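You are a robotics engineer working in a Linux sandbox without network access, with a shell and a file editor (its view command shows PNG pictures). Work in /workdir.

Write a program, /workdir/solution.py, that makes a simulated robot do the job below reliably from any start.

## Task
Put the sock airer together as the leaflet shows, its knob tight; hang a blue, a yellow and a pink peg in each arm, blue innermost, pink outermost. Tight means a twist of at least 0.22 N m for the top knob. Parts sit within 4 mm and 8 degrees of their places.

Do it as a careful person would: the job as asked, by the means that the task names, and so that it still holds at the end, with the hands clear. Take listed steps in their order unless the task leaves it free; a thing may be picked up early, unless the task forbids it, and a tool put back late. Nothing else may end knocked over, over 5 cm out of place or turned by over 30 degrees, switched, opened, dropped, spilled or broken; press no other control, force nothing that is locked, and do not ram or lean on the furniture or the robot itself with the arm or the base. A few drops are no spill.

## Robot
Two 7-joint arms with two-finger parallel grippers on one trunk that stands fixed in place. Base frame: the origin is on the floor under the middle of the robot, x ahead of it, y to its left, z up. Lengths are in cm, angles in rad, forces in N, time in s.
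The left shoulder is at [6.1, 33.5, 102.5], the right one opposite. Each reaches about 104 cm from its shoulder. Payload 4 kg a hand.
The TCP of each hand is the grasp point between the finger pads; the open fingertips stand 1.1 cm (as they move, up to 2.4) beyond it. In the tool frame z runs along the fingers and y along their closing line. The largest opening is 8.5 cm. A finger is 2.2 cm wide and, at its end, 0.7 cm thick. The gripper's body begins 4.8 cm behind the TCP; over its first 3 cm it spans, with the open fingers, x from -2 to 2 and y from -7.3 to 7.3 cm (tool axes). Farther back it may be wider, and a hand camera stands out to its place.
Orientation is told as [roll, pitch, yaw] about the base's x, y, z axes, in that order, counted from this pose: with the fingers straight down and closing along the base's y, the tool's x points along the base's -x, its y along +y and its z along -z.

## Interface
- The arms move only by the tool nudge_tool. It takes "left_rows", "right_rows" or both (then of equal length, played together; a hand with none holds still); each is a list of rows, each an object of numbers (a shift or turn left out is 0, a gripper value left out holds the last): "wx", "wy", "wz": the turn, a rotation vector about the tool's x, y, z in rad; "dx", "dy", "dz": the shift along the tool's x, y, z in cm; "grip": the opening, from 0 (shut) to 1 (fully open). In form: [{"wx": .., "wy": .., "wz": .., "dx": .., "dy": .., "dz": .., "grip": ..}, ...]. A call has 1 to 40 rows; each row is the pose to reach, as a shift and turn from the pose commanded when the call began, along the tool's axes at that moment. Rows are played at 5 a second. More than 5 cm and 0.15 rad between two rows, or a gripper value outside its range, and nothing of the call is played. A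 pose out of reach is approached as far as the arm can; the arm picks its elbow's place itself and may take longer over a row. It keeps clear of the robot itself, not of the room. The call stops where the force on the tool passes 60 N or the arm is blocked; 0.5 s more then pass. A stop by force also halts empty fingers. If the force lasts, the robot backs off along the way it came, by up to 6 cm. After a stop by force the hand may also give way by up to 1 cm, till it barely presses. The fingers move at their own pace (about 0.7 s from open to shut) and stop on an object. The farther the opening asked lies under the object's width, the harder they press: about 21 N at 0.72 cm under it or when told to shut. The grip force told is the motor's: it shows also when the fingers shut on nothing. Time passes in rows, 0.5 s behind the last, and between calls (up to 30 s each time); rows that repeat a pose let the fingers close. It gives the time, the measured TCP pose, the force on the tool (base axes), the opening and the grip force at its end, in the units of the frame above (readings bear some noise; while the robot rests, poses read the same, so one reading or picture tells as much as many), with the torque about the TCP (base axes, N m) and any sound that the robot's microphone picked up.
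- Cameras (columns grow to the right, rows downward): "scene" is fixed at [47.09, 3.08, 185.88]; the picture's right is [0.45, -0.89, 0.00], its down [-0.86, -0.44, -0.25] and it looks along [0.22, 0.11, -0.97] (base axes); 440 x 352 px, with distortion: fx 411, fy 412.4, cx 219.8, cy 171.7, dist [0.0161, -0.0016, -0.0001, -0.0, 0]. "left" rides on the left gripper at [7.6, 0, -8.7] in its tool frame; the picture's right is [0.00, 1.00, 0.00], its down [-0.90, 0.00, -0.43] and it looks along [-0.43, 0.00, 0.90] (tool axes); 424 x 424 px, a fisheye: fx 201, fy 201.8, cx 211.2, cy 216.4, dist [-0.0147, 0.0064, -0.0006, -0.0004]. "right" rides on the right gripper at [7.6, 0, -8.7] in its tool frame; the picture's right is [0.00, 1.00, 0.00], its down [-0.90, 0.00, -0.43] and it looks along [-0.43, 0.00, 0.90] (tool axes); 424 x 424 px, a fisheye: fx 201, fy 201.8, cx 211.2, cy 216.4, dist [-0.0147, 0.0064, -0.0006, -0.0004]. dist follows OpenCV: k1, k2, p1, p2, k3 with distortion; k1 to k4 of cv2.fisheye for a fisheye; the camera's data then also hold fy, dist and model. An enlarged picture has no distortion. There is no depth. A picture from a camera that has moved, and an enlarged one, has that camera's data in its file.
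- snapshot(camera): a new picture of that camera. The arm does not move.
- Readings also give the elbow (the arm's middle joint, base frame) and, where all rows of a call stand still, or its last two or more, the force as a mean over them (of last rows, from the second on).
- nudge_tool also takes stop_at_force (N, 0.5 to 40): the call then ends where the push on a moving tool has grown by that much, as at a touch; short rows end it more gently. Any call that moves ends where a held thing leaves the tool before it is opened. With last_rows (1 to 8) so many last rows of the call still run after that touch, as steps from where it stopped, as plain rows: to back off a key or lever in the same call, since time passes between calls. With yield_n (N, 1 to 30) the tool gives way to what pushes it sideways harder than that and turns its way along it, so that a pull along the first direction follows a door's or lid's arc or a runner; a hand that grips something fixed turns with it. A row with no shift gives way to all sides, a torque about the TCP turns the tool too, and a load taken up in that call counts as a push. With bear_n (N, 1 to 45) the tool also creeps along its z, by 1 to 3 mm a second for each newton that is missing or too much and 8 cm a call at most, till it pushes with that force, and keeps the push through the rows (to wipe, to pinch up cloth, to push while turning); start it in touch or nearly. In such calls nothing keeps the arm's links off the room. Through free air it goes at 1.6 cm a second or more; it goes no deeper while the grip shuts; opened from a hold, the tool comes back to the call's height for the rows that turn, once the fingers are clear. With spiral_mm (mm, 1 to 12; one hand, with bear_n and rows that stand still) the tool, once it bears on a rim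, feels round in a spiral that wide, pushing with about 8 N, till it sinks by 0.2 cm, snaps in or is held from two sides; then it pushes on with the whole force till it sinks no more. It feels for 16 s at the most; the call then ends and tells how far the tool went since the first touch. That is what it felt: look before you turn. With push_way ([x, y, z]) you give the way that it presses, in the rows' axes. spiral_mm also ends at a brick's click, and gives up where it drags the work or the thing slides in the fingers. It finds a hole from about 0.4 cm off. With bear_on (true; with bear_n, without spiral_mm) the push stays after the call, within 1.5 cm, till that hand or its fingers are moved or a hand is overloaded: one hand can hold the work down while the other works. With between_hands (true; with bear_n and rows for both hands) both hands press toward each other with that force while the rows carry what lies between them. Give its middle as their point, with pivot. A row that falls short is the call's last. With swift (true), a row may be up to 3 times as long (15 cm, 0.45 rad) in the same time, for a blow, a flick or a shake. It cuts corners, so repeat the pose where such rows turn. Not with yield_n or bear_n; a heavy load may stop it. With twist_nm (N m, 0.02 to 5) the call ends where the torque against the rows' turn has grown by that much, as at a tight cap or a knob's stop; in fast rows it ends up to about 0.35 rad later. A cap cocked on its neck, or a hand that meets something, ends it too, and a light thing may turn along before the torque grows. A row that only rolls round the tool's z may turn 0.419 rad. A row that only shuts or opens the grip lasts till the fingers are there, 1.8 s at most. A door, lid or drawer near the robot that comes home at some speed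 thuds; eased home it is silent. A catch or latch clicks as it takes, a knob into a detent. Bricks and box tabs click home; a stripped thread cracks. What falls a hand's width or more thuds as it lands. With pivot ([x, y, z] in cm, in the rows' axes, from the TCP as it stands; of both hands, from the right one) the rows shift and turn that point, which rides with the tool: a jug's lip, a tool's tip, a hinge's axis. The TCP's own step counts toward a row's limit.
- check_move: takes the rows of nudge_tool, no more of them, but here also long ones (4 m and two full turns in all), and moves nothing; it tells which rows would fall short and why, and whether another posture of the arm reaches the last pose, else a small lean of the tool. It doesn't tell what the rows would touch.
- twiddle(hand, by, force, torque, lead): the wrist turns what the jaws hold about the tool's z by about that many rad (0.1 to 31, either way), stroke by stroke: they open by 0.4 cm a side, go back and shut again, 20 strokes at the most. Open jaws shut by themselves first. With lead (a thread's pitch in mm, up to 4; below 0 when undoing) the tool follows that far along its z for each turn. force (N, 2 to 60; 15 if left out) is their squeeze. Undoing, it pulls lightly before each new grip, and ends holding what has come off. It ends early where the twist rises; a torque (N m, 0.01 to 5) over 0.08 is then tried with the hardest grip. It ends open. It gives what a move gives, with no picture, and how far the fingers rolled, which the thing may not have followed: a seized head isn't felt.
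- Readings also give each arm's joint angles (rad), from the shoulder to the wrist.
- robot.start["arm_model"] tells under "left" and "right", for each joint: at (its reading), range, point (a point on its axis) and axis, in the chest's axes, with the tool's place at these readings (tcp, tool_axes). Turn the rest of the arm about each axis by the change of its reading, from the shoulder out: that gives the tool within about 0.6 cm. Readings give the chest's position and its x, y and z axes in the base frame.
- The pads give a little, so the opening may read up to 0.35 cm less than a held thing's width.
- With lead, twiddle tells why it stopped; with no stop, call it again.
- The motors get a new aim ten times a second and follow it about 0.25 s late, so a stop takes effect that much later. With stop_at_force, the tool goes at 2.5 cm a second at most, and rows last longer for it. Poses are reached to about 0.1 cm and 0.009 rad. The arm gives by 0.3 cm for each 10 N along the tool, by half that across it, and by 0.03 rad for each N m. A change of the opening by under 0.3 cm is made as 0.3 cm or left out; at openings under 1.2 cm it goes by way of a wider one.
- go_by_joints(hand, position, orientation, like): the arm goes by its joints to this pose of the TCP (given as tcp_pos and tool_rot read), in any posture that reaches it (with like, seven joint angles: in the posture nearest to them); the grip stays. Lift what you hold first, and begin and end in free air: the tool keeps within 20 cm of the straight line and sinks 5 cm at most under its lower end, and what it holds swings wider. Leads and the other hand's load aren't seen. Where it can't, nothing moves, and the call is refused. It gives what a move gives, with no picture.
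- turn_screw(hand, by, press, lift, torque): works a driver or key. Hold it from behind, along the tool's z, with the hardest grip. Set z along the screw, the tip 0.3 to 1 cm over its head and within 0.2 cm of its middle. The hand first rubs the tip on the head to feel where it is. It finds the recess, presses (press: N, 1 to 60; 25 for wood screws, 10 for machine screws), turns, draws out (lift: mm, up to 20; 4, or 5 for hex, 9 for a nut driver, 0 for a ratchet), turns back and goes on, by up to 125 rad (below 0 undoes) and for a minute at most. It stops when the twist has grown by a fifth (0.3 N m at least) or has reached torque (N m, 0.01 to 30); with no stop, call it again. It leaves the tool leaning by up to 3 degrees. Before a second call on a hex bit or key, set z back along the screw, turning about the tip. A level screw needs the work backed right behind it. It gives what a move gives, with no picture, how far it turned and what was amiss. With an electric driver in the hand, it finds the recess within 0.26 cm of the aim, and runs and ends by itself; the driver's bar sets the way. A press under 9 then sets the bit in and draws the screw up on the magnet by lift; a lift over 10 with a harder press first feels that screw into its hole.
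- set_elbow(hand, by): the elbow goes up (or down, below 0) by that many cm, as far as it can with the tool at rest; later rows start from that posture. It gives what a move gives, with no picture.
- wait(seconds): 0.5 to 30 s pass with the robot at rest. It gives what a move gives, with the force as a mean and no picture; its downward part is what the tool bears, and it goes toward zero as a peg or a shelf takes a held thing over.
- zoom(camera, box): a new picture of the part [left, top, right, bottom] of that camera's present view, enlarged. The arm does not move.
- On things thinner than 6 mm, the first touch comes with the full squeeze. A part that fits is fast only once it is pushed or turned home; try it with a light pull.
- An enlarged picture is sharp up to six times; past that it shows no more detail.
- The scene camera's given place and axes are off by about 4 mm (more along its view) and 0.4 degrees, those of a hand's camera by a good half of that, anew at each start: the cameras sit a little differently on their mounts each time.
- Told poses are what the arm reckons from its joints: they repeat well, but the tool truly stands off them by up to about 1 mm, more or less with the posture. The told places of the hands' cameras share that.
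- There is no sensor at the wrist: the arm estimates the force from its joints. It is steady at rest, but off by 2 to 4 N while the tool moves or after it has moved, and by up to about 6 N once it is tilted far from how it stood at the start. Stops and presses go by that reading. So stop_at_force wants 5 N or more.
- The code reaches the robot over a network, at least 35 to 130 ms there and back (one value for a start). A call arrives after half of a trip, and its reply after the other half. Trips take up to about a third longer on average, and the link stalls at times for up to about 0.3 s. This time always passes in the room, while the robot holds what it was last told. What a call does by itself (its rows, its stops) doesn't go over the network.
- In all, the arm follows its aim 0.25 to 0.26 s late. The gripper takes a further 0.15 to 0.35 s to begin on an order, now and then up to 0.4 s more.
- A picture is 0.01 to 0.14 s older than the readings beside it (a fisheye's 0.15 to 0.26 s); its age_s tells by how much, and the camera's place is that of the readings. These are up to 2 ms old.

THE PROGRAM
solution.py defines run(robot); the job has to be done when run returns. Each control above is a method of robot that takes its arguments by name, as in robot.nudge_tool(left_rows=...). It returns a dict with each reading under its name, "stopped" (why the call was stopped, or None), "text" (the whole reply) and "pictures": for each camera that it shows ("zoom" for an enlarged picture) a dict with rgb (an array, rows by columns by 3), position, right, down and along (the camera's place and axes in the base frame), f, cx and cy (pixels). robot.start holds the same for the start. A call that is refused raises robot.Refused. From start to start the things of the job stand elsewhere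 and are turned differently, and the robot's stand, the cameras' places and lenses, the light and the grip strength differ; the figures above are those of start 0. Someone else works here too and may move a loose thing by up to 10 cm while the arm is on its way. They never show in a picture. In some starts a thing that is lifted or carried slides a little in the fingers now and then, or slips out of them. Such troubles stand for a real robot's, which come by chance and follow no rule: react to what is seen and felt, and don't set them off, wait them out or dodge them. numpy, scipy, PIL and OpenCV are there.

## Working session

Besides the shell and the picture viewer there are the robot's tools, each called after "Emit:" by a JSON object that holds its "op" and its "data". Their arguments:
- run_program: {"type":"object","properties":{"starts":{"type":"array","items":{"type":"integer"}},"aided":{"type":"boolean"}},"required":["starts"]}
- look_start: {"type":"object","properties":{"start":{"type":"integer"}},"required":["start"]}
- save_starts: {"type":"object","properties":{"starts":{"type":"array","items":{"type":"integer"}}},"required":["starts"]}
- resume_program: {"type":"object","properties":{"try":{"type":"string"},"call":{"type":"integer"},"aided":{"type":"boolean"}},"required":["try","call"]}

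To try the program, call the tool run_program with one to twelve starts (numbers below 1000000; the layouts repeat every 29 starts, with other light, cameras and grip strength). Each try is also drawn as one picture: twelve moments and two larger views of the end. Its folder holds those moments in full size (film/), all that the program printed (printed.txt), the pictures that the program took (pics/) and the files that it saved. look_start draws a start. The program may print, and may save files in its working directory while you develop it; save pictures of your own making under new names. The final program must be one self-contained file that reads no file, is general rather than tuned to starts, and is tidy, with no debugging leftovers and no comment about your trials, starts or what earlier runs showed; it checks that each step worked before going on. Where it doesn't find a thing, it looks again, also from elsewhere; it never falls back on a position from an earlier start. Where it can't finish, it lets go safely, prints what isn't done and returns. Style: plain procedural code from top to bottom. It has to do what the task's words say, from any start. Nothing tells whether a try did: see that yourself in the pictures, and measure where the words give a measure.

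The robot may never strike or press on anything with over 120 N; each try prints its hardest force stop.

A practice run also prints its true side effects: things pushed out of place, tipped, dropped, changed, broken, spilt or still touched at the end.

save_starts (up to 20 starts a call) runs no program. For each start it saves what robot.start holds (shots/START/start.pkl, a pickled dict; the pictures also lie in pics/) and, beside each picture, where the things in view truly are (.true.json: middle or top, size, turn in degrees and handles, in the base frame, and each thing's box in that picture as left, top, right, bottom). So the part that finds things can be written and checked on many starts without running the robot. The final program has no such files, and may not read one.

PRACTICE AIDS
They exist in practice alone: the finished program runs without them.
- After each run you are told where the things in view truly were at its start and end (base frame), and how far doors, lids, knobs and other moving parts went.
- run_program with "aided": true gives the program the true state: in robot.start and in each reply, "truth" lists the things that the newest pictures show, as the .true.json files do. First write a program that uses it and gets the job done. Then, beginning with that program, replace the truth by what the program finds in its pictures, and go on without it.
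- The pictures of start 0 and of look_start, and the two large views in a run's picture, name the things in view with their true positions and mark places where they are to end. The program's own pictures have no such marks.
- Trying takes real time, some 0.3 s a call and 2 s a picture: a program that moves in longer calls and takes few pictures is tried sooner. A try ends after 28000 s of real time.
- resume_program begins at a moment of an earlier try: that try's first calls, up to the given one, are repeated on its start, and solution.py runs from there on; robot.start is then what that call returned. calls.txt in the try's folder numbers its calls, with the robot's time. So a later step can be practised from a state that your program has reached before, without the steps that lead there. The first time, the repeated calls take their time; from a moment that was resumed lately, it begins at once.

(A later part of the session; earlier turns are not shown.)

Emit:
{"op": "run_program", "data": {"starts": [31,3,4,42,44,46,23,56,57,48,40,35], "aided": true}}

```text
start 31: the program ran to its end; ended at 1445 s after 777 calls; force stops 0; side effects: none; picture: runs/021_start31/film.png
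truly, at the start (base frame, cm): airer foot middle [67.0, 12.6, 74.6], turned -79.0 degrees; square post middle [79.8, 38.3, 81.8], turned -90.0 degrees; square hub middle [80.8, -12.5, 74.0], turned -80.0 degrees; slotted arm middle [69.0, 49.4, 74.7], turned 144.0 degrees; slotted arm middle [72.8, 36.7, 73.4], turned 56.0 degrees; slotted arm middle [65.6, -15.7, 74.7], turned -90.0 degrees; slotted arm middle [82.5, -28.8, 72.9], turned -168.0 degrees; pink airer peg middle [57.2, 53.9, 75.9], turned -90.0 degrees; blue airer peg middle [57.2, 49.7, 75.9], turned -90.0 degrees; yellow airer peg middle [57.1, 45.5, 75.9], turned -90.0 degrees; yellow airer peg middle [57.1, 41.3, 75.9], turned -90.0 degrees; pink airer peg middle [57.1, 37.1, 75.9], turned -90.0 degrees; blue airer peg middle [57.1, 32.9, 75.9], turned -90.0 degrees; yellow airer peg middle [58.1, -8.0, 75.9], turned -90.0 degrees; pink airer peg middle [58.1, -12.2, 75.9], turned -90.0 degrees; blue airer peg middle [58.1, -16.4, 75.9], turned -90.0 degrees
truly, at the end (base frame, cm): airer foot middle [60.7, 12.4, 74.6], turned -105.0 degrees; square post middle [60.7, 12.4, 83.2], turned -105.0 degrees; square hub middle [60.6, 12.4, 88.8], turned -17.0 degrees; slotted arm middle [53.0, 14.8, 89.3], turned 162.0 degrees; slotted arm middle [68.3, 10.0, 89.3], turned -17.0 degrees; slotted arm middle [63.0, 20.0, 89.3], turned 73.0 degrees; slotted arm middle [58.3, 4.7, 89.3], turned -107.0 degrees; pink airer peg middle [48.0, 16.4, 89.1], turned 162.0 degrees; blue airer peg middle [62.4, 18.3, 89.1], turned -107.0 degrees; yellow airer peg middle [70.0, 9.6, 89.2], turned 163.0 degrees; yellow airer peg middle [63.5, 21.6, 89.1], turned -107.0 degrees; pink airer peg middle [64.5,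 25.0, 89.1], turned -107.0 degrees; blue airer peg middle [54.7, 14.2, 89.1], turned -18.0 degrees; yellow airer peg middle [51.4, 15.3, 89.1], turned 163.0 degrees; pink airer peg middle [73.3, 8.5, 89.2], turned -17.0 degrees; blue airer peg middle [66.6, 10.6, 89.2], turned -17.0 degrees
The sock airer is complete.

start 3: the program ran to its end; ended at 1723 s after 1097 calls; force stops 0; side effects: airer clip is still touched; picture: runs/021_start3/film.png
truly, at the start (base frame, cm): airer foot middle [57.3, -42.4, 74.6], turned 45.0 degrees; square post middle [83.1, -32.7, 81.8], turned -133.0 degrees; square hub middle [44.7, -68.8, 74.0], turned -125.0 degrees; slotted arm middle [70.4, -6.6, 73.0], turned -145.0 degrees; slotted arm middle [78.2, -25.5, 74.0], turned -145.0 degrees; slotted arm middle [24.3, -69.8, 72.9], turned 49.0 degrees; slotted arm middle [35.6, -64.3, 74.7], turned -135.0 degrees; pink airer peg middle [77.0, -5.9, 75.9], turned -133.0 degrees; blue airer peg middle [74.2, -9.0, 75.9], turned -133.0 degrees; yellow airer peg middle [71.3, -12.0, 75.9], turned -133.0 degrees; yellow airer peg middle [68.4, -15.1, 75.9], turned -133.0 degrees; pink airer peg middle [65.6, -18.2, 75.9], turned -133.0 degrees; blue airer peg middle [62.7, -21.3, 75.9], turned -133.0 degrees; yellow airer peg middle [31.8, -49.6, 75.9], turned -135.0 degrees; pink airer peg middle [28.8, -52.6, 75.9], turned -135.0 degrees; blue airer peg middle [25.9, -55.6, 75.9], turned -135.0 degrees
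truly, at the end (base frame, cm): airer foot middle [56.6, -43.2, 74.6], turned 44.0 degrees; square post middle [50.0, -49.9, 79.8], turned 128.0 degrees; square hub middle [52.4, -48.0, 84.6], turned -142.0 degrees; slotted arm middle [47.6, -41.5, 85.0], turned 128.0 degrees; slotted arm middle [57.6, -54.2, 85.0], turned -52.0 degrees; slotted arm middle [47.3, -52.0, 89.4], turned -142.0 degrees; slotted arm middle [58.0, -43.7, 80.8], turned 38.0 degrees; pink airer peg middle [60.7, -58.3, 84.9], turned 128.0 degrees; blue airer peg middle [56.3, -52.8, 84.9], turned 129.0 degrees; yellow airer peg middle [46.1, -52.9, 90.2], turned -143.0 degrees; yellow airer peg middle [46.6, -40.3, 84.8], turned 128.0 degrees; pink airer peg middle [61.5, -40.9, 78.0], turned -142.0 degrees; blue airer peg middle [56.7, -44.7, 81.6], turned -143.0 degrees; yellow airer peg middle [58.5, -55.5, 84.9], turned 129.0 degrees; pink airer peg middle [54.1, -47.9, 96.7], turned -136.0 degrees; blue airer peg middle [48.4, -51.1, 88.2], turned 37.0 degrees
Trying again: the robot refused: it found no way there; nothing moved.
Trying again: the robot refused: it found no way there; nothing moved.
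Trying again: the robot refused: it found no way there; nothing moved.
Trying again: the right hand did not get where it was sent.
Trying again: the pink peg left the right hand.
Trying again: the arm is not where it was put.
Trying again: the arm is not where it was put.
                                                                                    ~~~~^^^^^^^^^^^^^^^^^^^^^^^^^^^^^^^^^^^^^^^^^^^^
  File "solution.py", line 1972, in _err
    m = apply(W, _CEN.get(t['kind'], (0, 0, 0))); tilt = np.arccos(np.clip(W[2, 2], -1, 1)) / DEG; yaw = np.arctan2(W[1, 0], W[0, 0]) / DEG
                          ~^^^^^^^^
TypeError: 'NoneType' object is not subscriptable

start 4: the program ran to its end; ended at 154 s after 105 calls; force stops 0; side effects: airer foot is still touched; picture: runs/021_start4/film.png
truly, at the start (base frame, cm): airer foot middle [71.8, 9.8, 74.6], turned -2.0 degrees; square post middle [79.1, 36.9, 81.8], turned -99.0 degrees; square hub middle [81.6, -12.8, 74.0], turned -80.0 degrees; slotted arm middle [64.9, 32.0, 73.4], turned -2.0 degrees; slotted arm middle [67.6, 46.2, 74.7], turned 126.0 degrees; slotted arm middle [66.4, -16.0, 74.7], turned -90.0 degrees; slotted arm middle [71.9, -16.1, 74.7], turned -90.0 degrees; pink airer peg middle [59.2, 55.8, 75.9], turned -99.0 degrees; blue airer peg middle [58.6, 51.7, 75.9], turned -99.0 degrees; yellow airer peg middle [57.9, 47.6, 75.9], turned -99.0 degrees; yellow airer peg middle [57.2, 43.4, 75.9], turned -99.0 degrees; pink airer peg middle [56.5, 39.3, 75.9], turned -99.0 degrees; blue airer peg middle [55.8, 35.1, 75.9], turned -99.0 degrees; yellow airer peg middle [58.9, -8.3, 75.9], turned -90.0 degrees; pink airer peg middle [58.9, -12.5, 75.9], turned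 -90.0 degrees; blue airer peg middle [58.9, -16.7, 75.9], turned -90.0 degrees
truly, at the end (base frame, cm): airer foot middle [72.9, 40.6, 94.7], turned 6.0 degrees; square post middle [79.1, 36.9, 81.8], turned -99.0 degrees; square hub middle [81.6, -12.8, 74.0], turned -80.0 degrees; slotted arm middle [64.9, 32.0, 73.4], turned -2.0 degrees; slotted arm middle [67.6, 46.2, 74.7], turned 126.0 degrees; slotted arm middle [66.4, -16.0, 74.7], turned -90.0 degrees; slotted arm middle [71.9, -16.1, 74.7], turned -90.0 degrees; pink airer peg middle [59.2, 55.8, 75.9], turned -99.0 degrees; blue airer peg middle [58.6, 51.7, 75.9], turned -99.0 degrees; yellow airer peg middle [57.9, 47.6, 75.9], turned -99.0 degrees; yellow airer peg middle [57.2, 43.4, 75.9], turned -99.0 degrees; pink airer peg middle [56.5, 39.3, 75.9], turned -99.0 degrees; blue airer peg middle [55.8, 35.1, 75.9], turned -99.0 degrees; yellow airer peg middle [58.9, -8.3, 75.9], turned -90.0 degrees; pink airer peg middle [58.9, -12.5, 75.9], turned -90.0 degrees; blue airer peg middle [58.9, -16.7, 75.9], turned -90.0 degrees
Trying again: the left hand did not get where it was sent.
["name"] == name])
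    ~~~~~~~^^^^^^^^^^^^^^^^^^^^^^^^^^^^^^^^^^^^^^^^^^^^^^^^^^^^^
  File "solution.py", line 1953, in <lambda>
    globals()[name] = lambda *a, **k: f(g, *a, **k)
                                      ~^^^^^^^^^^^^
  File "solution.py", line 2050, in _
    return g(seats)
  File "solution.py", line 1839, in do_step
    seat = part["seat"]
           ~~~~^^^^^^^^
KeyError: 'seat'

start 42: the program ran to its end; ended at 1468 s after 825 calls; force stops 0; side effects: airer clip is still touched; picture: runs/021_start42/film.png
truly, at the start (base frame, cm): airer foot middle [76.4, 11.4, 74.6], turned -24.0 degrees; square post middle [82.0, 43.6, 81.8], turned -89.0 degrees; square hub middle [80.8, -7.5, 74.0], turned -80.0 degrees; slotted arm middle [72.3, 55.4, 74.7], turned 141.0 degrees; slotted arm middle [73.9, 34.0, 73.0], turned -114.0 degrees; slotted arm middle [64.3, -17.9, 73.9], turned -111.0 degrees; slotted arm middle [76.2, -12.1, 74.3], turned -92.0 degrees; pink airer peg middle [59.2, 58.9, 75.9], turned -89.0 degrees; blue airer peg middle [59.2, 54.7, 75.9], turned -89.0 degrees; yellow airer peg middle [59.3, 50.5, 75.9], turned -89.0 degrees; yellow airer peg middle [59.3, 46.3, 75.9], turned -89.0 degrees; pink airer peg middle [59.4, 42.1, 75.9], turned -89.0 degrees; blue airer peg middle [59.4, 37.9, 75.9], turned -89.0 degrees; yellow airer peg middle [58.1, -3.0, 75.9], turned -90.0 degrees; pink airer peg middle [58.1, -7.2, 75.9], turned -90.0 degrees; blue airer peg middle [58.1, -11.4, 75.9], turned -90.0 degrees
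truly, at the end (base frame, cm): airer foot middle [59.8, 9.8, 74.6], turned -14.0 degrees; square post middle [54.1, 5.2, 82.5], turned -100.0 degrees; square hub middle [55.5, 10.0, 85.1], turned -15.0 degrees; slotted arm middle [47.9, 12.7, 85.3], turned 163.0 degrees; slotted arm middle [56.4, 14.1, 78.3], turned 78.0 degrees; slotted arm middle [54.9, 6.8, 92.4], turned -102.0 degrees; slotted arm middle [63.4, 8.4, 84.9], turned -14.0 degrees; pink airer peg middle [42.9, 14.0, 85.2], turned 161.0 degrees; blue airer peg middle [49.7, 12.0, 85.3], turned 163.0 degrees; yellow airer peg middle [65.0, 7.9, 84.6], turned 168.0 degrees; yellow airer peg middle [46.2, 13.0, 85.3], turned 160.0 degrees; pink airer peg middle [54.5, 5.0, 97.3], turned 77.0 degrees; blue airer peg middle [56.2, 13.1, 79.8], turned -102.0 degrees; yellow airer peg middle [56.5, 14.7, 76.8], turned 78.0 degrees; pink airer peg middle [58.1, -7.2, 75.9], turned -90.0 degrees; blue airer peg middle [61.6, 8.7, 84.9], turned -12.0 degrees
Trying again: the arm is not where it was put.
Trying again: the arm is not where it was put.
                                                                                    ~~~~^^^^^^^^^^^^^^^^^^^^^^^^^^^^^^^^^^^^^^^^^^^^
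  File "solution.py", line 1972, in _err
    m = apply(W, _CEN.get(t['kind'], (0, 0, 0))); tilt = np.arccos(np.clip(W[2, 2], -1, 1)) / DEG; yaw = np.arctan2(W[1, 0], W[0, 0]) / DEG
                          ~^^^^^^^^
TypeError: 'NoneType' object is not subscriptable

start 44: the program ran to its end; ended at 144 s after 100 calls; force stops 0; side effects: airer foot is still touched; picture: runs/021_start44/film.png
truly, at the start (base frame, cm): airer foot middle [76.2, 23.2, 74.6], turned 135.0 degrees; square post middle [85.2, 46.4, 81.8], turned -95.0 degrees; square hub middle [86.6, -0.7, 74.0], turned 3.0 degrees; slotted arm middle [75.0, 43.1, 73.4], turned -2.0 degrees; slotted arm middle [71.8, 55.8, 73.8], turned -13.0 degrees; slotted arm middle [70.1, -7.2, 74.7], turned 86.0 degrees; slotted arm middle [81.5, -19.7, 73.4], turned -174.0 degrees; pink airer peg middle [63.9, 63.7, 75.9], turned -95.0 degrees; blue airer peg middle [63.5, 59.5, 75.9], turned -95.0 degrees; yellow airer peg middle [63.2, 55.3, 75.9], turned -95.0 degrees; yellow airer peg middle [62.8, 51.1, 75.9], turned -95.0 degrees; pink airer peg middle [62.5, 47.0, 75.9], turned -95.0 degrees; blue airer peg middle [62.2, 42.8, 75.9], turned -95.0 degrees; yellow airer peg middle [64.5, 2.3, 75.9], turned -93.0 degrees; pink airer peg middle [64.3, -1.9, 75.9], turned -93.0 degrees; blue airer peg middle [64.1, -6.1, 75.9], turned -93.0 degrees
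truly, at the end (base frame, cm): airer foot middle [76.2, 50.2, 93.3], turned -167.0 degrees; square post middle [85.2, 46.4, 81.8], turned -95.0 degrees; square hub middle [86.6, -0.7, 74.0], turned 3.0 degrees; slotted arm middle [75.0, 43.1, 73.4], turned -2.0 degrees; slotted arm middle [71.8, 55.8, 73.8], turned -13.0 degrees; slotted arm middle [70.1, -7.2, 74.7], turned 86.0 degrees; slotted arm middle [81.5, -19.7, 73.4], turned -174.0 degrees; pink airer peg middle [63.9, 63.7, 75.9], turned -95.0 degrees; blue airer peg middle [63.5, 59.5, 75.9], turned -95.0 degrees; yellow airer peg middle [63.2, 55.3, 75.9], turned -95.0 degrees; yellow airer peg middle [62.8, 51.1, 75.9], turned -95.0 degrees; pink airer peg middle [62.5, 47.0, 75.9], turned -95.0 degrees; blue airer peg middle [62.2, 42.8, 75.9], turned -95.0 degrees; yellow airer peg middle [64.5, 2.3, 75.9], turned -93.0 degrees; pink airer peg middle [64.3, -1.9, 75.9], turned -93.0 degrees; blue airer peg middle [64.1, -6.1, 75.9], turned -93.0 degrees
Trying again: the left hand did not get where it was sent.
["name"] == name])
    ~~~~~~~^^^^^^^^^^^^^^^^^^^^^^^^^^^^^^^^^^^^^^^^^^^^^^^^^^^^^
  File "solution.py", line 1953, in <lambda>
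    globals()[name] = lambda *a, **k: f(g, *a, **k)
                                      ~^^^^^^^^^^^^
  File "solution.py", line 2050, in _
    return g(seats)
  File "solution.py", line 1839, in do_step
    seat = part["seat"]
           ~~~~^^^^^^^^
KeyError: 'seat'

start 46: the program ran to its end; ended at 1510 s after 829 calls; force stops 0; side effects: none; picture: runs/021_start46/film.png
truly, at the start (base frame, cm): airer foot middle [65.1, 19.0, 74.6], turned -49.0 degrees; square post middle [85.0, 46.1, 81.8], turned -81.0 degrees; square hub middle [80.6, -8.0, 74.0], turned -81.0 degrees; slotted arm middle [68.7, 51.3, 74.7], turned -81.0 degrees; slotted arm middle [74.2, 52.2, 74.7], turned -81.0 degrees; slotted arm middle [65.4, -11.1, 74.7], turned -91.0 degrees; slotted arm middle [71.1, -24.9, 73.3], turned -40.0 degrees; pink airer peg middle [60.1, 57.7, 75.9], turned -81.0 degrees; blue airer peg middle [60.8, 53.5, 75.9], turned -81.0 degrees; yellow airer peg middle [61.5, 49.4, 75.9], turned -81.0 degrees; yellow airer peg middle [62.1, 45.2, 75.9], turned -81.0 degrees; pink airer peg middle [62.8, 41.1, 75.9], turned -81.0 degrees; blue airer peg middle [63.5, 37.0, 75.9], turned -81.0 degrees; yellow airer peg middle [58.0, -3.3, 75.9], turned -91.0 degrees; pink airer peg middle [58.0, -7.5, 75.9], turned -91.0 degrees; blue airer peg middle [57.9, -11.7, 75.9], turned -91.0 degrees
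truly, at the end (base frame, cm): airer foot middle [65.1, 19.0, 74.6], turned -49.0 degrees; square post middle [65.1, 19.0, 83.1], turned -49.0 degrees; square hub middle [65.1, 19.0, 88.8], turned -49.0 degrees; slotted arm middle [59.0, 13.7, 89.3], turned -139.0 degrees; slotted arm middle [59.8, 25.1, 89.3], turned 130.0 degrees; slotted arm middle [70.3, 12.9, 89.3], turned -49.0 degrees; slotted arm middle [71.1, 24.2, 89.3], turned 41.0 degrees; pink airer peg middle [56.5, 29.0, 89.1], turned 131.0 degrees; blue airer peg middle [60.4, 14.9, 89.1], turned -140.0 degrees; yellow airer peg middle [57.8, 12.6, 89.1], turned -139.0 degrees; yellow airer peg middle [58.8, 26.4, 89.1], turned 130.0 degrees; pink airer peg middle [55.1, 10.2, 89.2], turned 41.0 degrees; blue airer peg middle [61.1, 23.7, 89.1], turned -49.0 degrees; yellow airer peg middle [71.4, 11.6, 89.1], turned -50.0 degrees; pink airer peg middle [73.7, 8.9, 89.1], turned -49.0 degrees; blue airer peg middle [69.8, 23.0, 89.1], turned 41.0 degrees
The sock airer is complete.

start 23: the program ran to its end; ended at 1693 s after 979 calls; force stops 1, the hardest at 79 N; side effects: none; picture: runs/021_start23/film.png
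truly, at the start (base frame, cm): airer foot middle [63.3, 13.4, 74.6], turned 101.0 degrees; square post middle [78.9, 36.8, 81.8], turned -99.0 degrees; square hub middle [81.0, -13.1, 74.0], turned -81.0 degrees; slotted arm middle [60.3, 38.5, 74.3], turned 93.0 degrees; slotted arm middle [66.1, 58.0, 73.3], turned 71.0 degrees; slotted arm middle [65.7, -16.1, 74.7], turned -91.0 degrees; slotted arm middle [72.0, -21.5, 74.3], turned -94.0 degrees; pink airer peg middle [58.8, 55.5, 75.9], turned -99.0 degrees; blue airer peg middle [58.2, 51.3, 75.9], turned -99.0 degrees; yellow airer peg middle [57.5, 47.2, 75.9], turned -99.0 degrees; yellow airer peg middle [56.9, 43.0, 75.9], turned -99.0 degrees; pink airer peg middle [56.3, 38.9, 75.9], turned -99.0 degrees; blue airer peg middle [55.7, 34.7, 75.9], turned -99.0 degrees; yellow airer peg middle [58.3, -8.2, 75.9], turned -91.0 degrees; pink airer peg middle [58.3, -12.4, 75.9], turned -91.0 degrees; blue airer peg middle [58.2, -16.6, 75.9], turned -91.0 degrees
truly, at the end (base frame, cm): airer foot middle [63.3, 13.4, 74.6], turned 101.0 degrees; square post middle [63.3, 13.4, 83.1], turned -79.0 degrees; square hub middle [63.3, 13.4, 88.8], turned -80.0 degrees; slotted arm middle [61.9, 21.3, 89.3], turned 100.0 degrees; slotted arm middle [71.2, 14.8, 89.3], turned 10.0 degrees; slotted arm middle [64.8, 5.5, 89.3], turned -79.0 degrees; slotted arm middle [55.4, 12.0, 89.3], turned -170.0 degrees; pink airer peg middle [76.3, 15.8, 89.2], turned -170.0 degrees; blue airer peg middle [64.4, 7.3, 89.1], turned 100.0 degrees; yellow airer peg middle [53.7, 11.7, 89.1], turned -171.0 degrees; yellow airer peg middle [61.6, 23.0, 89.1], turned 101.0 degrees; pink airer peg middle [61.0, 26.4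, 89.1], turned 100.0 degrees; blue airer peg middle [62.3, 19.5, 89.1], turned 100.0 degrees; yellow airer peg middle [72.9, 15.1, 89.2], turned 10.0 degrees; pink airer peg middle [65.8, 0.4, 89.2], turned -79.0 degrees; blue airer peg middle [69.3, 14.4, 89.1], turned 10.0 degrees
Trying again: the robot refused: it found no way there; nothing moved.
Trying again: the robot refused: it found no way there; nothing moved.
Trying again: the robot refused: it found no way there; nothing moved.
Trying again: the right hand did not get where it was sent.
The sock airer is complete.

start 56: the program ran to its end; ended at 1553 s after 982 calls; force stops 1, the hardest at 85 N; side effects: none; picture: runs/021_start56/film.png
truly, at the start (base frame, cm): airer foot middle [63.6, -50.2, 74.6], turned 50.0 degrees; square post middle [80.1, -34.1, 81.8], turned -135.0 degrees; square hub middle [44.9, -66.3, 74.0], turned -37.0 degrees; slotted arm middle [85.6, -13.4, 72.9], turned -65.0 degrees; slotted arm middle [67.7, -32.6, 72.9], turned -3.0 degrees; slotted arm middle [33.7, -61.1, 74.7], turned -137.0 degrees; slotted arm middle [33.3, -73.6, 74.3], turned 32.0 degrees; pink airer peg middle [75.0, -7.1, 75.9], turned -135.0 degrees; blue airer peg middle [72.1, -10.1, 75.9], turned -135.0 degrees; yellow airer peg middle [69.1, -13.1, 75.9], turned -135.0 degrees; yellow airer peg middle [66.1, -16.0, 75.9], turned -135.0 degrees; pink airer peg middle [63.2, -19.0, 75.9], turned -135.0 degrees; blue airer peg middle [60.2, -22.0, 75.9], turned -135.0 degrees; yellow airer peg middle [34.2, -50.4, 75.9], turned -137.0 degrees; pink airer peg middle [31.1, -53.3, 75.9], turned -137.0 degrees; blue airer peg middle [28.1, -56.1, 75.9], turned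 -137.0 degrees
truly, at the end (base frame, cm): airer foot middle [55.1, -44.1, 74.6], turned 46.0 degrees; square post middle [55.1, -44.1, 83.2], turned 46.0 degrees; square hub middle [55.1, -44.1, 88.8], turned -45.0 degrees; slotted arm middle [49.4, -38.5, 89.3], turned 136.0 degrees; slotted arm middle [60.9, -49.7, 89.3], turned -44.0 degrees; slotted arm middle [49.4, -49.8, 89.3], turned -135.0 degrees; slotted arm middle [60.8, -38.4, 89.3], turned 45.0 degrees; pink airer peg middle [64.5, -53.3, 89.1], turned 135.0 degrees; blue airer peg middle [59.5, -48.5, 89.1], turned 136.0 degrees; yellow airer peg middle [62.1, -50.9, 89.1], turned 135.0 degrees; yellow airer peg middle [48.3, -51.0, 89.1], turned -135.0 degrees; pink airer peg middle [45.6, -35.0, 89.1], turned 137.0 degrees; blue airer peg middle [50.7, -39.8, 89.1], turned 136.0 degrees; yellow airer peg middle [61.9, -37.2, 89.1], turned -134.0 degrees; pink airer peg middle [64.4, -34.7, 89.1], turned -135.0 degrees; blue airer peg middle [50.7, -48.5, 89.1], turned -135.0 degrees
Trying again: the right hand did not get hold of the arm.
Trying again: the robot refused: it found no way there; nothing moved.
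Trying again: the robot refused: it found no way there; nothing moved.
Trying again: the robot refused: it found no way there; nothing moved.
Trying again: the robot refused: it found no way there; nothing moved.
Trying again: the robot refused: it found no way there; nothing moved.
Trying again: the right hand did not get where it was sent.
The sock airer is complete.

start 57: the program ran to its end; ended at 2229 s after 1369 calls; force stops 0; side effects: none; picture: runs/021_start57/film.png
truly, at the start (base frame, cm): airer foot middle [73.8, 9.8, 74.6], turned -119.0 degrees; square post middle [85.8, 37.5, 81.8], turned -90.0 degrees; square hub middle [86.4, -11.0, 74.0], turned -76.0 degrees; slotted arm middle [58.4, 30.2, 72.9], turned 79.0 degrees; slotted arm middle [79.0, 32.0, 73.0], turned -94.0 degrees; slotted arm middle [68.0, -22.5, 73.4], turned -85.0 degrees; slotted arm middle [91.4, -24.5, 73.1], turned 51.0 degrees; pink airer peg middle [63.1, 53.0, 75.9], turned -90.0 degrees; blue airer peg middle [63.1, 48.8, 75.9], turned -90.0 degrees; yellow airer peg middle [63.1, 44.6, 75.9], turned -90.0 degrees; yellow airer peg middle [63.1, 40.4, 75.9], turned -90.0 degrees; pink airer peg middle [63.1, 36.2, 75.9], turned -90.0 degrees; blue airer peg middle [63.1, 32.0, 75.9], turned -90.0 degrees; yellow airer peg middle [63.5, -8.1, 75.9], turned -86.0 degrees; pink airer peg middle [63.8, -12.3, 75.9], turned -86.0 degrees; blue airer peg middle [64.1, -16.5, 75.9], turned -86.0 degrees
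truly, at the end (base frame, cm): airer foot middle [68.6, 14.1, 74.6], turned -90.0 degrees; square post middle [68.6, 14.1, 83.2], turned 180.0 degrees; square hub middle [68.6, 14.1, 88.8], turned -91.0 degrees; slotted arm middle [60.5, 14.3, 89.3], turned 179.0 degrees; slotted arm middle [68.7, 22.1, 89.3], turned 89.0 degrees; slotted arm middle [68.4, 6.1, 89.3], turned -91.0 degrees; slotted arm middle [76.6, 13.9, 89.3], turned -2.0 degrees; pink airer peg middle [55.4, 14.3, 89.1], turned 178.0 degrees; blue airer peg middle [62.4, 14.2, 89.1], turned 178.0 degrees; yellow airer peg middle [78.2, 13.8, 89.1], turned 178.0 degrees; yellow airer peg middle [68.8, 23.8, 89.1], turned 89.0 degrees; pink airer peg middle [68.9, 27.3, 89.2], turned 89.0 degrees; blue airer peg middle [68.8, 20.3, 89.1], turned -91.0 degrees; yellow airer peg middle [58.9, 14.3, 89.1], turned 180.0 degrees; pink airer peg middle [68.3, 0.9, 89.1], turned -92.0 degrees; blue airer peg middle [74.8, 13.9, 89.2], turned -2.0 degrees
Trying again: the right hand did not get round the arm.
Trying again: the right hand did not get round the arm.
Trying again: the arm is not where it was.
Trying again: the left hand did not get round the arm.
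Trying again: the left hand did not get round the arm.
Trying again: the left hand did not get round the arm.
Trying again: the arm is not where it was put.
Trying again: the pink peg is not in its place.
Trying again: the pink peg is not in its place.
Trying again: the pink peg is not in its place.
Trying again: the pink peg is not in its place.
Trying again: the pink peg is not in its place.
Trying again: the pink peg is not in its place.
Trying again: the pink peg is not in its place.
Not done: pink peg

start 48: the program ran to its end; ended at 1303 s after 720 calls; force stops 0; side effects: none; picture: runs/021_start48/film.png
truly, at the start (base frame, cm): airer foot middle [44.7, 53.9, 74.6], turned -75.0 degrees; square post middle [36.2, 77.7, 81.8], turned -45.0 degrees; square hub middle [74.0, 41.1, 74.0], turned -37.0 degrees; slotted arm middle [20.0, 72.3, 74.7], turned -45.0 degrees; slotted arm middle [23.8, 76.3, 74.7], turned -45.0 degrees; slotted arm middle [55.8, 16.7, 73.4], turned 135.0 degrees; slotted arm middle [74.3, 29.1, 74.6], turned 155.0 degrees; pink airer peg middle [9.2, 72.4, 75.9], turned -45.0 degrees; blue airer peg middle [12.2, 69.5, 75.9], turned -45.0 degrees; yellow airer peg middle [15.2, 66.5, 75.9], turned -45.0 degrees; yellow airer peg middle [18.2, 63.6, 75.9], turned -45.0 degrees; pink airer peg middle [21.2, 60.6, 75.9], turned -45.0 degrees; blue airer peg middle [24.1, 57.7, 75.9], turned -45.0 degrees; yellow airer peg middle [54.3, 28.9, 75.9], turned -47.0 degrees; pink airer peg middle [57.2, 25.8, 75.9], turned -47.0 degrees; blue airer peg middle [60.1, 22.7, 75.9], turned -47.0 degrees
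truly, at the end (base frame, cm): airer foot middle [44.7, 53.9, 74.6], turned -75.0 degrees; square post middle [44.7, 53.9, 83.1], turned -76.0 degrees; square hub middle [44.8, 53.9, 88.8], turned 13.0 degrees; slotted arm middle [46.7, 46.2, 89.3], turned -76.0 degrees; slotted arm middle [42.9, 61.8, 89.3], turned 103.0 degrees; slotted arm middle [52.6, 55.8, 89.3], turned 13.0 degrees; slotted arm middle [36.9, 52.1, 89.3], turned -166.0 degrees; pink airer peg middle [32.0, 50.9, 89.1], turned -166.0 degrees; blue airer peg middle [38.7, 52.5, 89.1], turned -166.0 degrees; yellow airer peg middle [35.3, 51.7, 89.1], turned -166.0 degrees; yellow airer peg middle [47.1, 44.5, 89.1], turned -76.0 degrees; pink airer peg middle [48.0, 41.1, 89.2], turned 104.0 degrees; blue airer peg middle [46.3, 47.9, 89.2], turned -76.0 degrees; yellow airer peg middle [54.2, 56.2, 89.1], turned 13.0 degrees; pink airer peg middle [41.7, 66.8, 89.1], turned 103.0 degrees; blue airer peg middle [43.3, 60.0, 89.1], turned 103.0 degrees
The sock airer is complete.

start 40: the program ran to its end; ended at 2287 s after 1564 calls; force stops 0; side effects: airer clip on the floor; picture: runs/021_start40/film.png
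truly, at the start (base frame, cm): airer foot middle [74.1, 7.6, 74.6], turned -128.0 degrees; square post middle [82.2, 37.4, 81.8], turned -93.0 degrees; square hub middle [70.6, -32.2, 73.9], turned 121.0 degrees; slotted arm middle [55.1, 29.4, 72.5], turned -87.0 degrees; slotted arm middle [73.6, 39.9, 74.2], turned -67.0 degrees; slotted arm middle [63.5, -15.8, 74.7], turned -90.0 degrees; slotted arm middle [69.0, -15.8, 74.7], turned -90.0 degrees; pink airer peg middle [60.4, 54.2, 75.9], turned -93.0 degrees; blue airer peg middle [60.2, 50.0, 75.9], turned -93.0 degrees; yellow airer peg middle [59.9, 45.8, 75.9], turned -93.0 degrees; yellow airer peg middle [59.7, 41.6, 75.9], turned -93.0 degrees; pink airer peg middle [59.4, 37.4, 75.9], turned -93.0 degrees; blue airer peg middle [59.2, 33.2, 75.9], turned -93.0 degrees; yellow airer peg middle [56.0, -8.1, 75.9], turned -90.0 degrees; pink airer peg middle [56.0, -12.3, 75.9], turned -90.0 degrees; blue airer peg middle [56.0, -16.5, 75.9], turned -90.0 degrees
truly, at the end (base frame, cm): airer foot middle [61.0, 12.4, 74.6], turned -107.0 degrees; square post middle [60.9, 12.4, 83.2], turned -107.0 degrees; square hub middle [60.9, 12.4, 88.8], turned -108.0 degrees; slotted arm middle [63.5, 20.0, 89.3], turned 71.0 degrees; slotted arm middle [53.2, 15.0, 89.2], turned 161.0 degrees; slotted arm middle [58.4, 4.8, 89.3], turned -108.0 degrees; slotted arm middle [68.5, 9.9, 89.4], turned -19.0 degrees; pink airer peg middle [25.4, 9.2, 0.9], turned -80.0 degrees; blue airer peg middle [62.9, 18.3, 89.1], turned -109.0 degrees; yellow airer peg middle [70.1, 9.4, 89.3], turned 162.0 degrees; yellow airer peg middle [64.1, 21.6, 89.1], turned -109.0 degrees; pink airer peg middle [65.2, 24.9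, 89.2], turned -109.0 degrees; blue airer peg middle [55.0, 14.4, 89.0], turned 161.0 degrees; yellow airer peg middle [51.7, 15.6, 89.0], turned 161.0 degrees; pink airer peg middle [48.3, 16.6, 88.9], turned -18.0 degrees; blue airer peg middle [66.7, 10.4, 89.2], turned -18.0 degrees
Trying again: the arm left the left hand.
Trying again: the pink peg left the left hand.
Trying again: no pink peg is to be seen.
Trying again: no pink peg is to be seen.
Trying again: no pink peg is to be seen.
Trying again: no pink peg is to be seen.
Trying again: no pink peg is to be seen.
Trying again: no pink peg is to be seen.
Trying again: no pink peg is to be seen.
Trying again: no pink peg is to be seen.
Not done: pink peg

start 35: the program ran to its end; ended at 1480 s after 935 calls; force stops 1, the hardest at 96 N; side effects: airer clip is still touched; picture: runs/021_start35/film.png
truly, at the start (base frame, cm): airer foot middle [49.3, 53.9, 74.6], turned 78.0 degrees; square post middle [33.0, 82.5, 81.8], turned -40.0 degrees; square hub middle [79.0, 28.6, 74.0], turned -94.0 degrees; slotted arm middle [30.4, 67.4, 73.4], turned -128.0 degrees; slotted arm middle [11.6, 84.7, 72.9], turned 38.0 degrees; slotted arm middle [61.0, 27.4, 74.7], turned 125.0 degrees; slotted arm middle [63.9, 34.4, 74.7], turned -43.0 degrees; pink airer peg middle [6.5, 75.2, 75.9], turned -40.0 degrees; blue airer peg middle [9.7, 72.5, 75.9], turned -40.0 degrees; yellow airer peg middle [12.9, 69.7, 75.9], turned -40.0 degrees; yellow airer peg middle [16.1, 67.0, 75.9], turned -40.0 degrees; pink airer peg middle [19.3, 64.3, 75.9], turned -40.0 degrees; blue airer peg middle [22.5, 61.6, 75.9], turned -40.0 degrees; yellow airer peg middle [49.4, 30.1, 75.9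], turned -43.0 degrees; pink airer peg middle [52.5, 27.3, 75.9], turned -43.0 degrees; blue airer peg middle [55.6, 24.4, 75.9], turned -43.0 degrees
truly, at the end (base frame, cm): airer foot middle [52.5, 52.6, 74.6], turned 80.0 degrees; square post middle [25.1, 80.4, 79.9], turned -19.0 degrees; square hub middle [23.8, 76.8, 84.1], turned -20.0 degrees; slotted arm middle [16.1, 79.1, 84.3], turned 162.0 degrees; slotted arm middle [25.8, 82.0, 89.9], turned 69.0 degrees; slotted arm middle [21.5, 71.0, 79.0], turned -112.0 degrees; slotted arm middle [31.2, 73.5, 84.1], turned -22.0 degrees; pink airer peg middle [27.1, 85.1, 93.9], turned -111.0 degrees; blue airer peg middle [29.5, 74.4, 84.1], turned -22.0 degrees; yellow airer peg middle [21.1, 70.0, 77.9], turned -112.0 degrees; yellow airer peg middle [32.8, 73.0, 83.9], turned -23.0 degrees; pink airer peg middle [19.2, 64.1, 75.9], turned -40.0 degrees; blue airer peg middle [22.1, 72.4, 80.1], turned -112.0 degrees; yellow airer peg middle [14.5, 79.7, 84.2], turned 164.0 degrees; blue airer peg middle [17.9, 78.6, 84.2], turned 163.0 degrees; pink airer peg middle [11.2, 80.8, 84.1], turned 163.0 degrees
Trying again: no hand can take the hub.
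Trying again: no hand can take the hub.
Trying again: no hand can take the hub.
Trying again: no hand can take the hub.
Trying again: the hub is not where it was.
Trying again: the arm is not where it was put.
Trying again: the pink peg left the left hand.
Trying again: the arm is not where it was put.
Trying again: the left hand did not get where it was sent.
Trying again: the arm is not where it was put.
                                                                                    ~~~~^^^^^^^^^^^^^^^^^^^^^^^^^^^^^^^^^^^^^^^^^^^^
  File "solution.py", line 1972, in _err
    m = apply(W, _CEN.get(t['kind'], (0, 0, 0))); tilt = np.arccos(np.clip(W[2, 2], -1, 1)) / DEG; yaw = np.arctan2(W[1, 0], W[0, 0]) / DEG
                          ~^^^^^^^^
TypeError: 'NoneType' object is not subscriptable
```

```bash
cd /workdir; rm -rf runs/*/pics; grep -n STEP runs/021_start42/log.txt | tail -5; dev/lg 021_start42 770 830 200
```

```text
406: 658   1219 STEP 15 yellow peg 1 real 2026 cpu 218
430: 692   1280 STEP 16 pink peg 4 real 2122 cpu 223
458: 724   1326 STEP 17 pink peg 3 real 2205 cpu 229
486: 789   1396 STEP 18 pink peg 3 real 2393 cpu 255
491: 822   1437 STEP 19 pink peg 3 real 2547 cpu 279
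 789 1396 survey s202 scene cpu 19 missing []
 789 1396 STEP 18 pink peg 3 real 2393 cpu 255
 789 1396 way pink peg left cost 0.6 g0 at [0.19 0.01 1.52] z [-0.14 0. -0.99] y [-0. 1. 0.] hold 0.4
 792 1426 v203 host left q0.09 e-5.6 arm#17 [59.2 9.97 89.3] y-107.0 t0.0
 792 1426 PRINT Trying again: the arm is not where it was put.
 822 1437 survey s204 scene cpu 20 missing []
 822 1437 STEP 19 pink peg 3 real 2547 cpu 279
 822 1437 way pink peg left cost 0.6 g0 at [0.19 0.01 1.52] z [-0.14 0. -0.99] y [-0. 1. 0.] hold 0.4
 825 1468 PRINT ~~~~^^^^^^^^^^^^^^^^^^^^^^^^^^^^^^^^^^^^^^^^^^^^
 825 1468 END real 2635 cpu 280
```

```bash
cd /workdir; for s in 31 3 42 46 23 56 57 48 40 35; do echo; echo "== $s"; grep -E "STEP|off seat" runs/021_start$s/log.txt | sed -E 's/.*STEP [0-9]+ ([a-z]+).*/| \1/; s/.*off seat.* (-?[0-9.]+) *\]/\1/' | tr '\n' ' '; done
```

```text
== 31
| foot | post 0.03 | hub -0.06 | arm 1.23 -0.05 | arm 1.17 -0.01 | arm 1.26 -0.17 | arm 1.3 -0.08 | knob 0.72 | blue 4.09 3.66 3.42 2.42 -0.18 | blue -0.12 | blue 3.89 -0.21 | blue 4.44 3.88 -0.13 | yellow 3.65 -0.28 | yellow 4.32 3.57 -0.2 | yellow 3.55 -0.33 | yellow 2.49 -0.29 | pink 3.74 -0.32 | pink 4. -0.34 | pink 3.46 -0.3 | pink 3.67 -0.19 
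== 3
| foot | post 2.04 0.05 | hub 0.04 | arm 1.2 0.05 | arm 1.19 0.18 | arm 1.25 -0.11 | arm 1.26 0.08 | knob 0.73 | blue 3.56 -0.21 | blue 4.19 -0.11 | blue 4.08 -0.15 | blue 4.48 4.4 3.67 -0.25 | yellow 3.49 -0.41 | yellow 4.13 -0.12 | yellow | yellow | yellow | yellow 3.67 -0.28 | yellow 4.08 -0.34 | pink 3.66 -0.49 | pink 3.72 -0.3 | pink | pink 4.2 3.96 3.36 -1.18 | pink 3.64 4.01 3.71 3.29 3.16 3.05 2.91 2.81 4. 3.13 3.1 2.97 2.83 2.81 3.02 | pink | pink 
== 42
| foot | post 0.09 | hub 0.03 | arm 1.26 -0.05 | arm 1.21 -0.05 | arm 1.2 0.1 | arm 1.24 -0.05 | knob 0.66 | blue 3.78 -0.19 | blue -0.2 | blue 3.89 -0.17 | blue 3.83 -0.05 | yellow 3.98 -0.34 | yellow 4.48 4.41 4.36 3.17 -0.3 | yellow 4.39 4.06 -0.08 | yellow 3.77 -0.2 | pink 3.83 2.3 -0.53 | pink 3.97 -0.38 | pink | pink 
== 46
| foot | post 2.82 2.84 0.16 0.17 | hub -0.01 | arm 1.18 0.09 | arm 1.27 -0.03 | arm 1.97 1.28 0.19 | arm 1.27 -0.28 | knob 0.67 | blue 4.05 -0.13 | blue 3.37 -0.07 | blue 4.46 3.85 -0.16 | blue 3.03 -0.16 | yellow 4. -0.34 | yellow 3.7 -0.24 | yellow 3.66 -0.2 | yellow 4.04 -0.18 | pink 4.01 2.5 2.29 2.23 2.16 2.13 -0.8 | pink 4.1 -0.33 | pink 3.66 -0.33 | pink 3.62 -0.33 
== 23
| foot | post 0.14 | hub -0.04 | arm 1.21 -0.02 | arm 1.33 0.01 | arm 1.24 -0.04 | arm 1.31 -0.2 | knob 0.64 | blue 3.83 -0.1 | blue 3.53 -0.43 | blue 4.41 4.39 3.5 -0.19 | blue | blue | blue | blue 4.05 -0.16 | yellow 4.19 -0.12 | yellow 4.12 -0.28 | yellow 4.73 3.73 -0.2 | yellow 4.13 -0.24 | pink 4.24 3.93 2.55 2.42 2.35 2.28 -0.78 | pink 3.86 -0.34 | pink 3.4 -0.56 | pink 3.48 -0.38 
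== 56
| foot | post 0.03 | hub 0.03 | arm 1.26 -0.18 | arm 1.27 0.1 | arm 1.26 0.11 | arm | arm 1.23 -0.32 | knob 0.72 | knob | blue 4.04 -0.09 | blue | blue 3.72 -0.2 | blue 4.14 -0.19 | blue 4.4 3.65 -0.27 | yellow 3.93 -0.29 | yellow 3.93 -0.2 | yellow 3.55 -0.17 | yellow | yellow | yellow | yellow 3.6 -0.31 | pink 3.88 -0.43 | pink 3.56 -0.39 | pink 4.17 -0.26 | pink 4.19 3.78 -0.63 
== 57
| foot | post 2.98 -0.03 | hub 0.05 | arm 1.21 -0.03 | arm | arm 1.23 -0.07 | arm | arm | arm 2.1 1.24 -0.33 | arm | arm | arm | arm 1.25 0.01 | knob 0.71 | blue 4.19 -0.09 | blue 3.75 -0.13 | blue 3.79 -0.14 | blue 3.87 -0.04 | yellow 3.98 3.19 -0.36 | yellow 3.93 -0.12 | yellow 3.76 -0.21 | yellow 3.83 -0.19 | pink 4. 3.14 -0.28 | pink 3.46 -0.45 | pink 3.72 -0.18 | pink 3.76 1.89 1.38 0.33 2.91 1.7 3.65 2.69 1.52 0.47 0.15 | pink | pink | pink | pink | pink | pink | pink 
== 48
| foot | post 0.09 | hub 0.05 | arm 1.27 0.05 | arm 1.21 0.03 | arm 1.25 0.03 | arm 1.27 0.02 | knob 0.74 | blue 3.56 -0.22 | blue 3.79 -0.15 | blue 3.71 -0.21 | blue 3.79 -0.02 | yellow 3.54 -0.4 | yellow 4.01 2.4 -0.25 | yellow 3.62 -0.31 | yellow 3.89 -0.21 | pink 3.33 -0.56 | pink 3.56 -0.46 | pink 3.88 3.24 2.26 2.23 2.17 2.06 -0.74 | pink 3.78 -0.5 
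== 40
| foot | post 0.12 0.13 | hub 0.05 | arm 1.32 -0.03 | arm 1.23 0.11 | arm 1.17 0. | arm | arm 1.24 -0.14 | knob 0.79 | blue 3.79 -0.02 | blue 3.72 -0.17 | blue 4.46 4.68 3.91 -0.01 | blue 4.03 -0.17 | yellow 3.65 -0.26 | yellow 4.05 -0.28 | yellow 4.19 -0.08 | yellow 4.49 3.75 -0.16 | pink | pink 3.88 3.21 -0.44 | pink 3.83 -0.41 | pink 4.33 4.09 3.56 -0.18 | pink | pink | pink | pink | pink | pink | pink | pink 
== 35
| foot | post 0.09 | hub | hub | hub | hub | hub | hub 0.02 | arm 1.23 0.04 | arm 1.28 -0.24 | arm 1.17 -0.06 | arm 1.16 -0.21 | knob 0.69 | blue 3.11 -0.49 | blue 3.65 -0.18 | blue 3.97 -0.13 | blue 4.07 -0.11 | yellow 3.57 -0.32 | yellow 3.79 -0.23 | yellow 3.78 -0.24 | yellow 3.94 -0.29 | pink 3.45 -0.47 | pink 3.93 -0.39 | pink | pink | pink 
```

```bash
cd /workdir; dev/lg 021_start42 692 789 220; echo; grep -n "STEP.*pink" runs/021_start35/log.txt
```

```text
 692 1280 v181 seated left q0.63 e2.1 yellow peg#12 [64.77 26.7 89.13] y73.3 t0.1 ERR [-0.03 0. 0.03] y-1 t-1
 692 1280 rise 0.05
 692 1280 STEP 16 pink peg 4 real 2122 cpu 223
 692 1280 way pink peg left cost 0.7 g8 at [0. 0. 1.26] z [0. 0. -1.] y [0. 1. 0.] hold 0.2
 695 1285 v182 loose left q0.69 e3.0 pink peg#14 [59.14 58.88 75.9] y-89.6 t0.0 ERR [-0.06 -0.02 -0.] y-1 t0
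 699 1292 press None left [0.01 0.02 -0.01] F [0.5 1.9 -1.1] 
 700 1292 v183 loose left q0.73 e3.8 pink peg#14 [59.13 58.93 75.9] y-89.2 t0.0 ERR [-0.07 0.03 -0.] y-0 t0
 703 1296 v184 load left q0.61 e3.0 pink peg#14 [59.09 58.85 78.65] y-89.4 t0.3 ERR [-0.01 -0.05 -0.05] y-0 t0
 703 1296 way pink peg left cost 0.4 g0 at [0.01 0.01 1.29] z [-0. 0. -1.] y [0. 1. 0.] hold 0.2
 706 1304 v185 host left q0.59 e12.3 arm#20 [54.34 19.45 89.3] y164.2 t0.0 ERR [0.04 -0.05 0.] y0 t0
 707 1304 v186 load left q0.67 e3.7 pink peg#14 [44.94 18.28 95.] y164.3 t0.2 ERR [-0.06 -0.02 -0.1] y0 t0
 710 1308 v187 load left q0.66 e3.6 pink peg#14 [49.38 20.87 95.02] y164.2 t0.2 ERR [-0.12 -0.03 -0.08] y0 t0
 712 1312 press None left [-0.07 -0.04 4.69] F [-2.9 1.1 2.6] off seat [-0.08 -0.03 3.83]
 713 1312 v188 load left q0.61 e2.8 pink peg#14 [49.18 20.84 92.92] y164.2 t1.3 ERR [-0.12 -0.06 -0.08] y0 t0
 714 1316 press None left [0.05 0.03 3.96] F [-2.2 1.5 3.8] off seat [-0.02 -0.01 2.3]
 716 1316 v189 load left q0.52 e1.7 pink peg#14 [49.24 20.89 91.38] y164.3 t0.6 ERR [0.04 -0.01 -0.12] y0 t-3
 718 1322 press None left [-0.1 0.04 1.1] F [-3.5 2.5 3.6] off seat [-0.29 0.07 -0.53]
 720 1322 v190 load left q0.44 e0.8 pink peg#14 [50.07 20.67 89.11] y164.2 t37.8 ERR [0.97 -0.23 0.31] y0 t36
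 723 1326 v191 host left q0.79 e12.8 arm#20 [54.35 19.39 89.29] y164.1 t0.0 ERR [0.25 -0.11 0.09] y0 t-1
 724 1326 v192 seated left q0.43 e0.8 pink peg#14 [49.34 20.81 89.27] y163.9 t0.0 ERR [0.24 -0.09 0.27] y-0 t-2
 724 1326 rise 0.18
 724 1326 STEP 17 pink peg 3 real 2205 cpu 229
 724 1326 way pink peg left cost 0.9 g8 at [0. 0. 1.26] z [0. 0. -1.] y [0. 1. 0.] hold 0.2
 727 1333 v193 loose left q0.58 e2.1 pink peg#13 [59.28 42.12 75.9] y-89.8 t0.0 ERR [-0.12 0.02 -0.] y-1 t0
 731 1340 press None left [0.04 -0.01 -0.03] F [-2. 1. -2.3] 
 732 1340 v194 loose left q0.73 e3.8 pink peg#13 [59.3 42.15 75.9] y-89.4 t0.0 ERR [-0.1 0.05 -0.] y-0 t0
 736 1344 v195 load left q0.67 e3.6 pink peg#13 [59.27 41.96 78.47] y-89.4 t0.3 ERR [-0.03 -0.14 -0.23] y-0 t0
 736 1344 way pink peg left cost 0.4 g0 at [0.02 -0. 1.35] z [-0.01 0. -1.] y [-0. 1. 0.] hold 0.2
 740 1356 v196 host left q0.82 e14.2 arm#17 [59.63 9.55 89.3] y-105.6 t0.0 ERR [-0.17 -0.05 -0.] y-1 t-1
 741 1356 v197 load left q0.65 e3.4 pink peg#13 [56.03 8.92 94.96] y74.6 t0.4 ERR [-0.07 0.02 -0.14] y-0 t-1
 744 1360 v198 load left q0.65 e3.5 pink peg#13 [58.26 4.55 95.04] y74.6 t0.2 ERR [-0.04 0.05 -0.16] y-0 t0
 748 1367 press None left [-0.02 -0.1 4.79] F [-1.5 0.2 -0.3] off seat [-0.01 -0.16 3.97]
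 749 1367 v199 load left q0.60 e2.7 pink peg#13 [58.22 4.37 93.03] y74.5 t0.4 ERR [-0.08 0.07 -0.17] y-1 t0
 751 1374 press None left [0.02 0.07 1.28] F [-1.7 -1.6 0.2] off seat [0.03 -0.07 -0.38]
 753 1374 v200 load left q0.59 e2.2 pink peg#13 [58.34 4.62 88.48] y74.3 t0.9 ERR [-0.06 0.22 -0.42] y0 t-0
 753 1374 moved in hand [0.03 -0.02 0.09] [0.02 -8.24 0.01] op 1.41
 754 1380 way pink peg left cost 0.6 g0 at [0.19 0.01 1.52] z [-0.14 0. -0.99] y [-0. 1. 0.] hold 0.4
 757 1384 v201 host left q0.06 e-6.6 arm#17 [59.26 9.8 89.3] y-105.9 t0.0
 757 1384 PRINT Trying again: the arm is not where it was put.
 758 1390 SHORT left [68.42 45.48 98.] [68.94 45.6 99.64] angle 0.04 [-0.17 0.5 0.06 1.5 -0.07 0.62 0.07] [54.09 0.62 0.58 0.] clock: 1389.8 left_tcp_pos: [68.94, 45.6, 99.64] left_tool_rot: [0.001, 0.524, -2.951] left_f
 758 1390 route left n [15, 5, 16] room 2.5 (2.5 2.5) strain [0.0, 0.0, 0.0] cpu 0.1
 759 1391 SHORT left [68.94 45.6 112.] [68.81 45.65 110.24] angle 0.04 [-0.17 0.45 0.07 1.21 -0.06 1. 0.05] [60.71 1. 0.84 0.01] clock: 1391.2 left_tcp_pos: [68.81, 45.65, 110.24] left_tool_rot: [0.003, 0.483, -2.953] le
 760 1392 ! go_by_joints left None None [65.16, 44.82, 112.05] F [-0.6, 0.0, -4.5] M [-0.19, 0.16, 0.03]
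 789 1396 survey s202 scene cpu 19 missing []
 789 1396 STEP 18 pink peg 3 real 2393 cpu 255
 789 1396 way pink peg left cost 0.6 g0 at [0.19 0.01 1.52] z [-0.14 0. -0.99] y [-0. 1. 0.] hold 0.4

409: 735   1195 STEP 21 pink peg 4 real 2034 cpu 246
432: 767   1245 STEP 22 pink peg 3 real 2122 cpu 252
464: 849   1352 STEP 23 pink peg 3 real 2351 cpu 287
484: 899   1414 STEP 24 pink peg 3 real 2445 cpu 313
489: 932   1453 STEP 25 pink peg 3 real 2514 cpu 335
```

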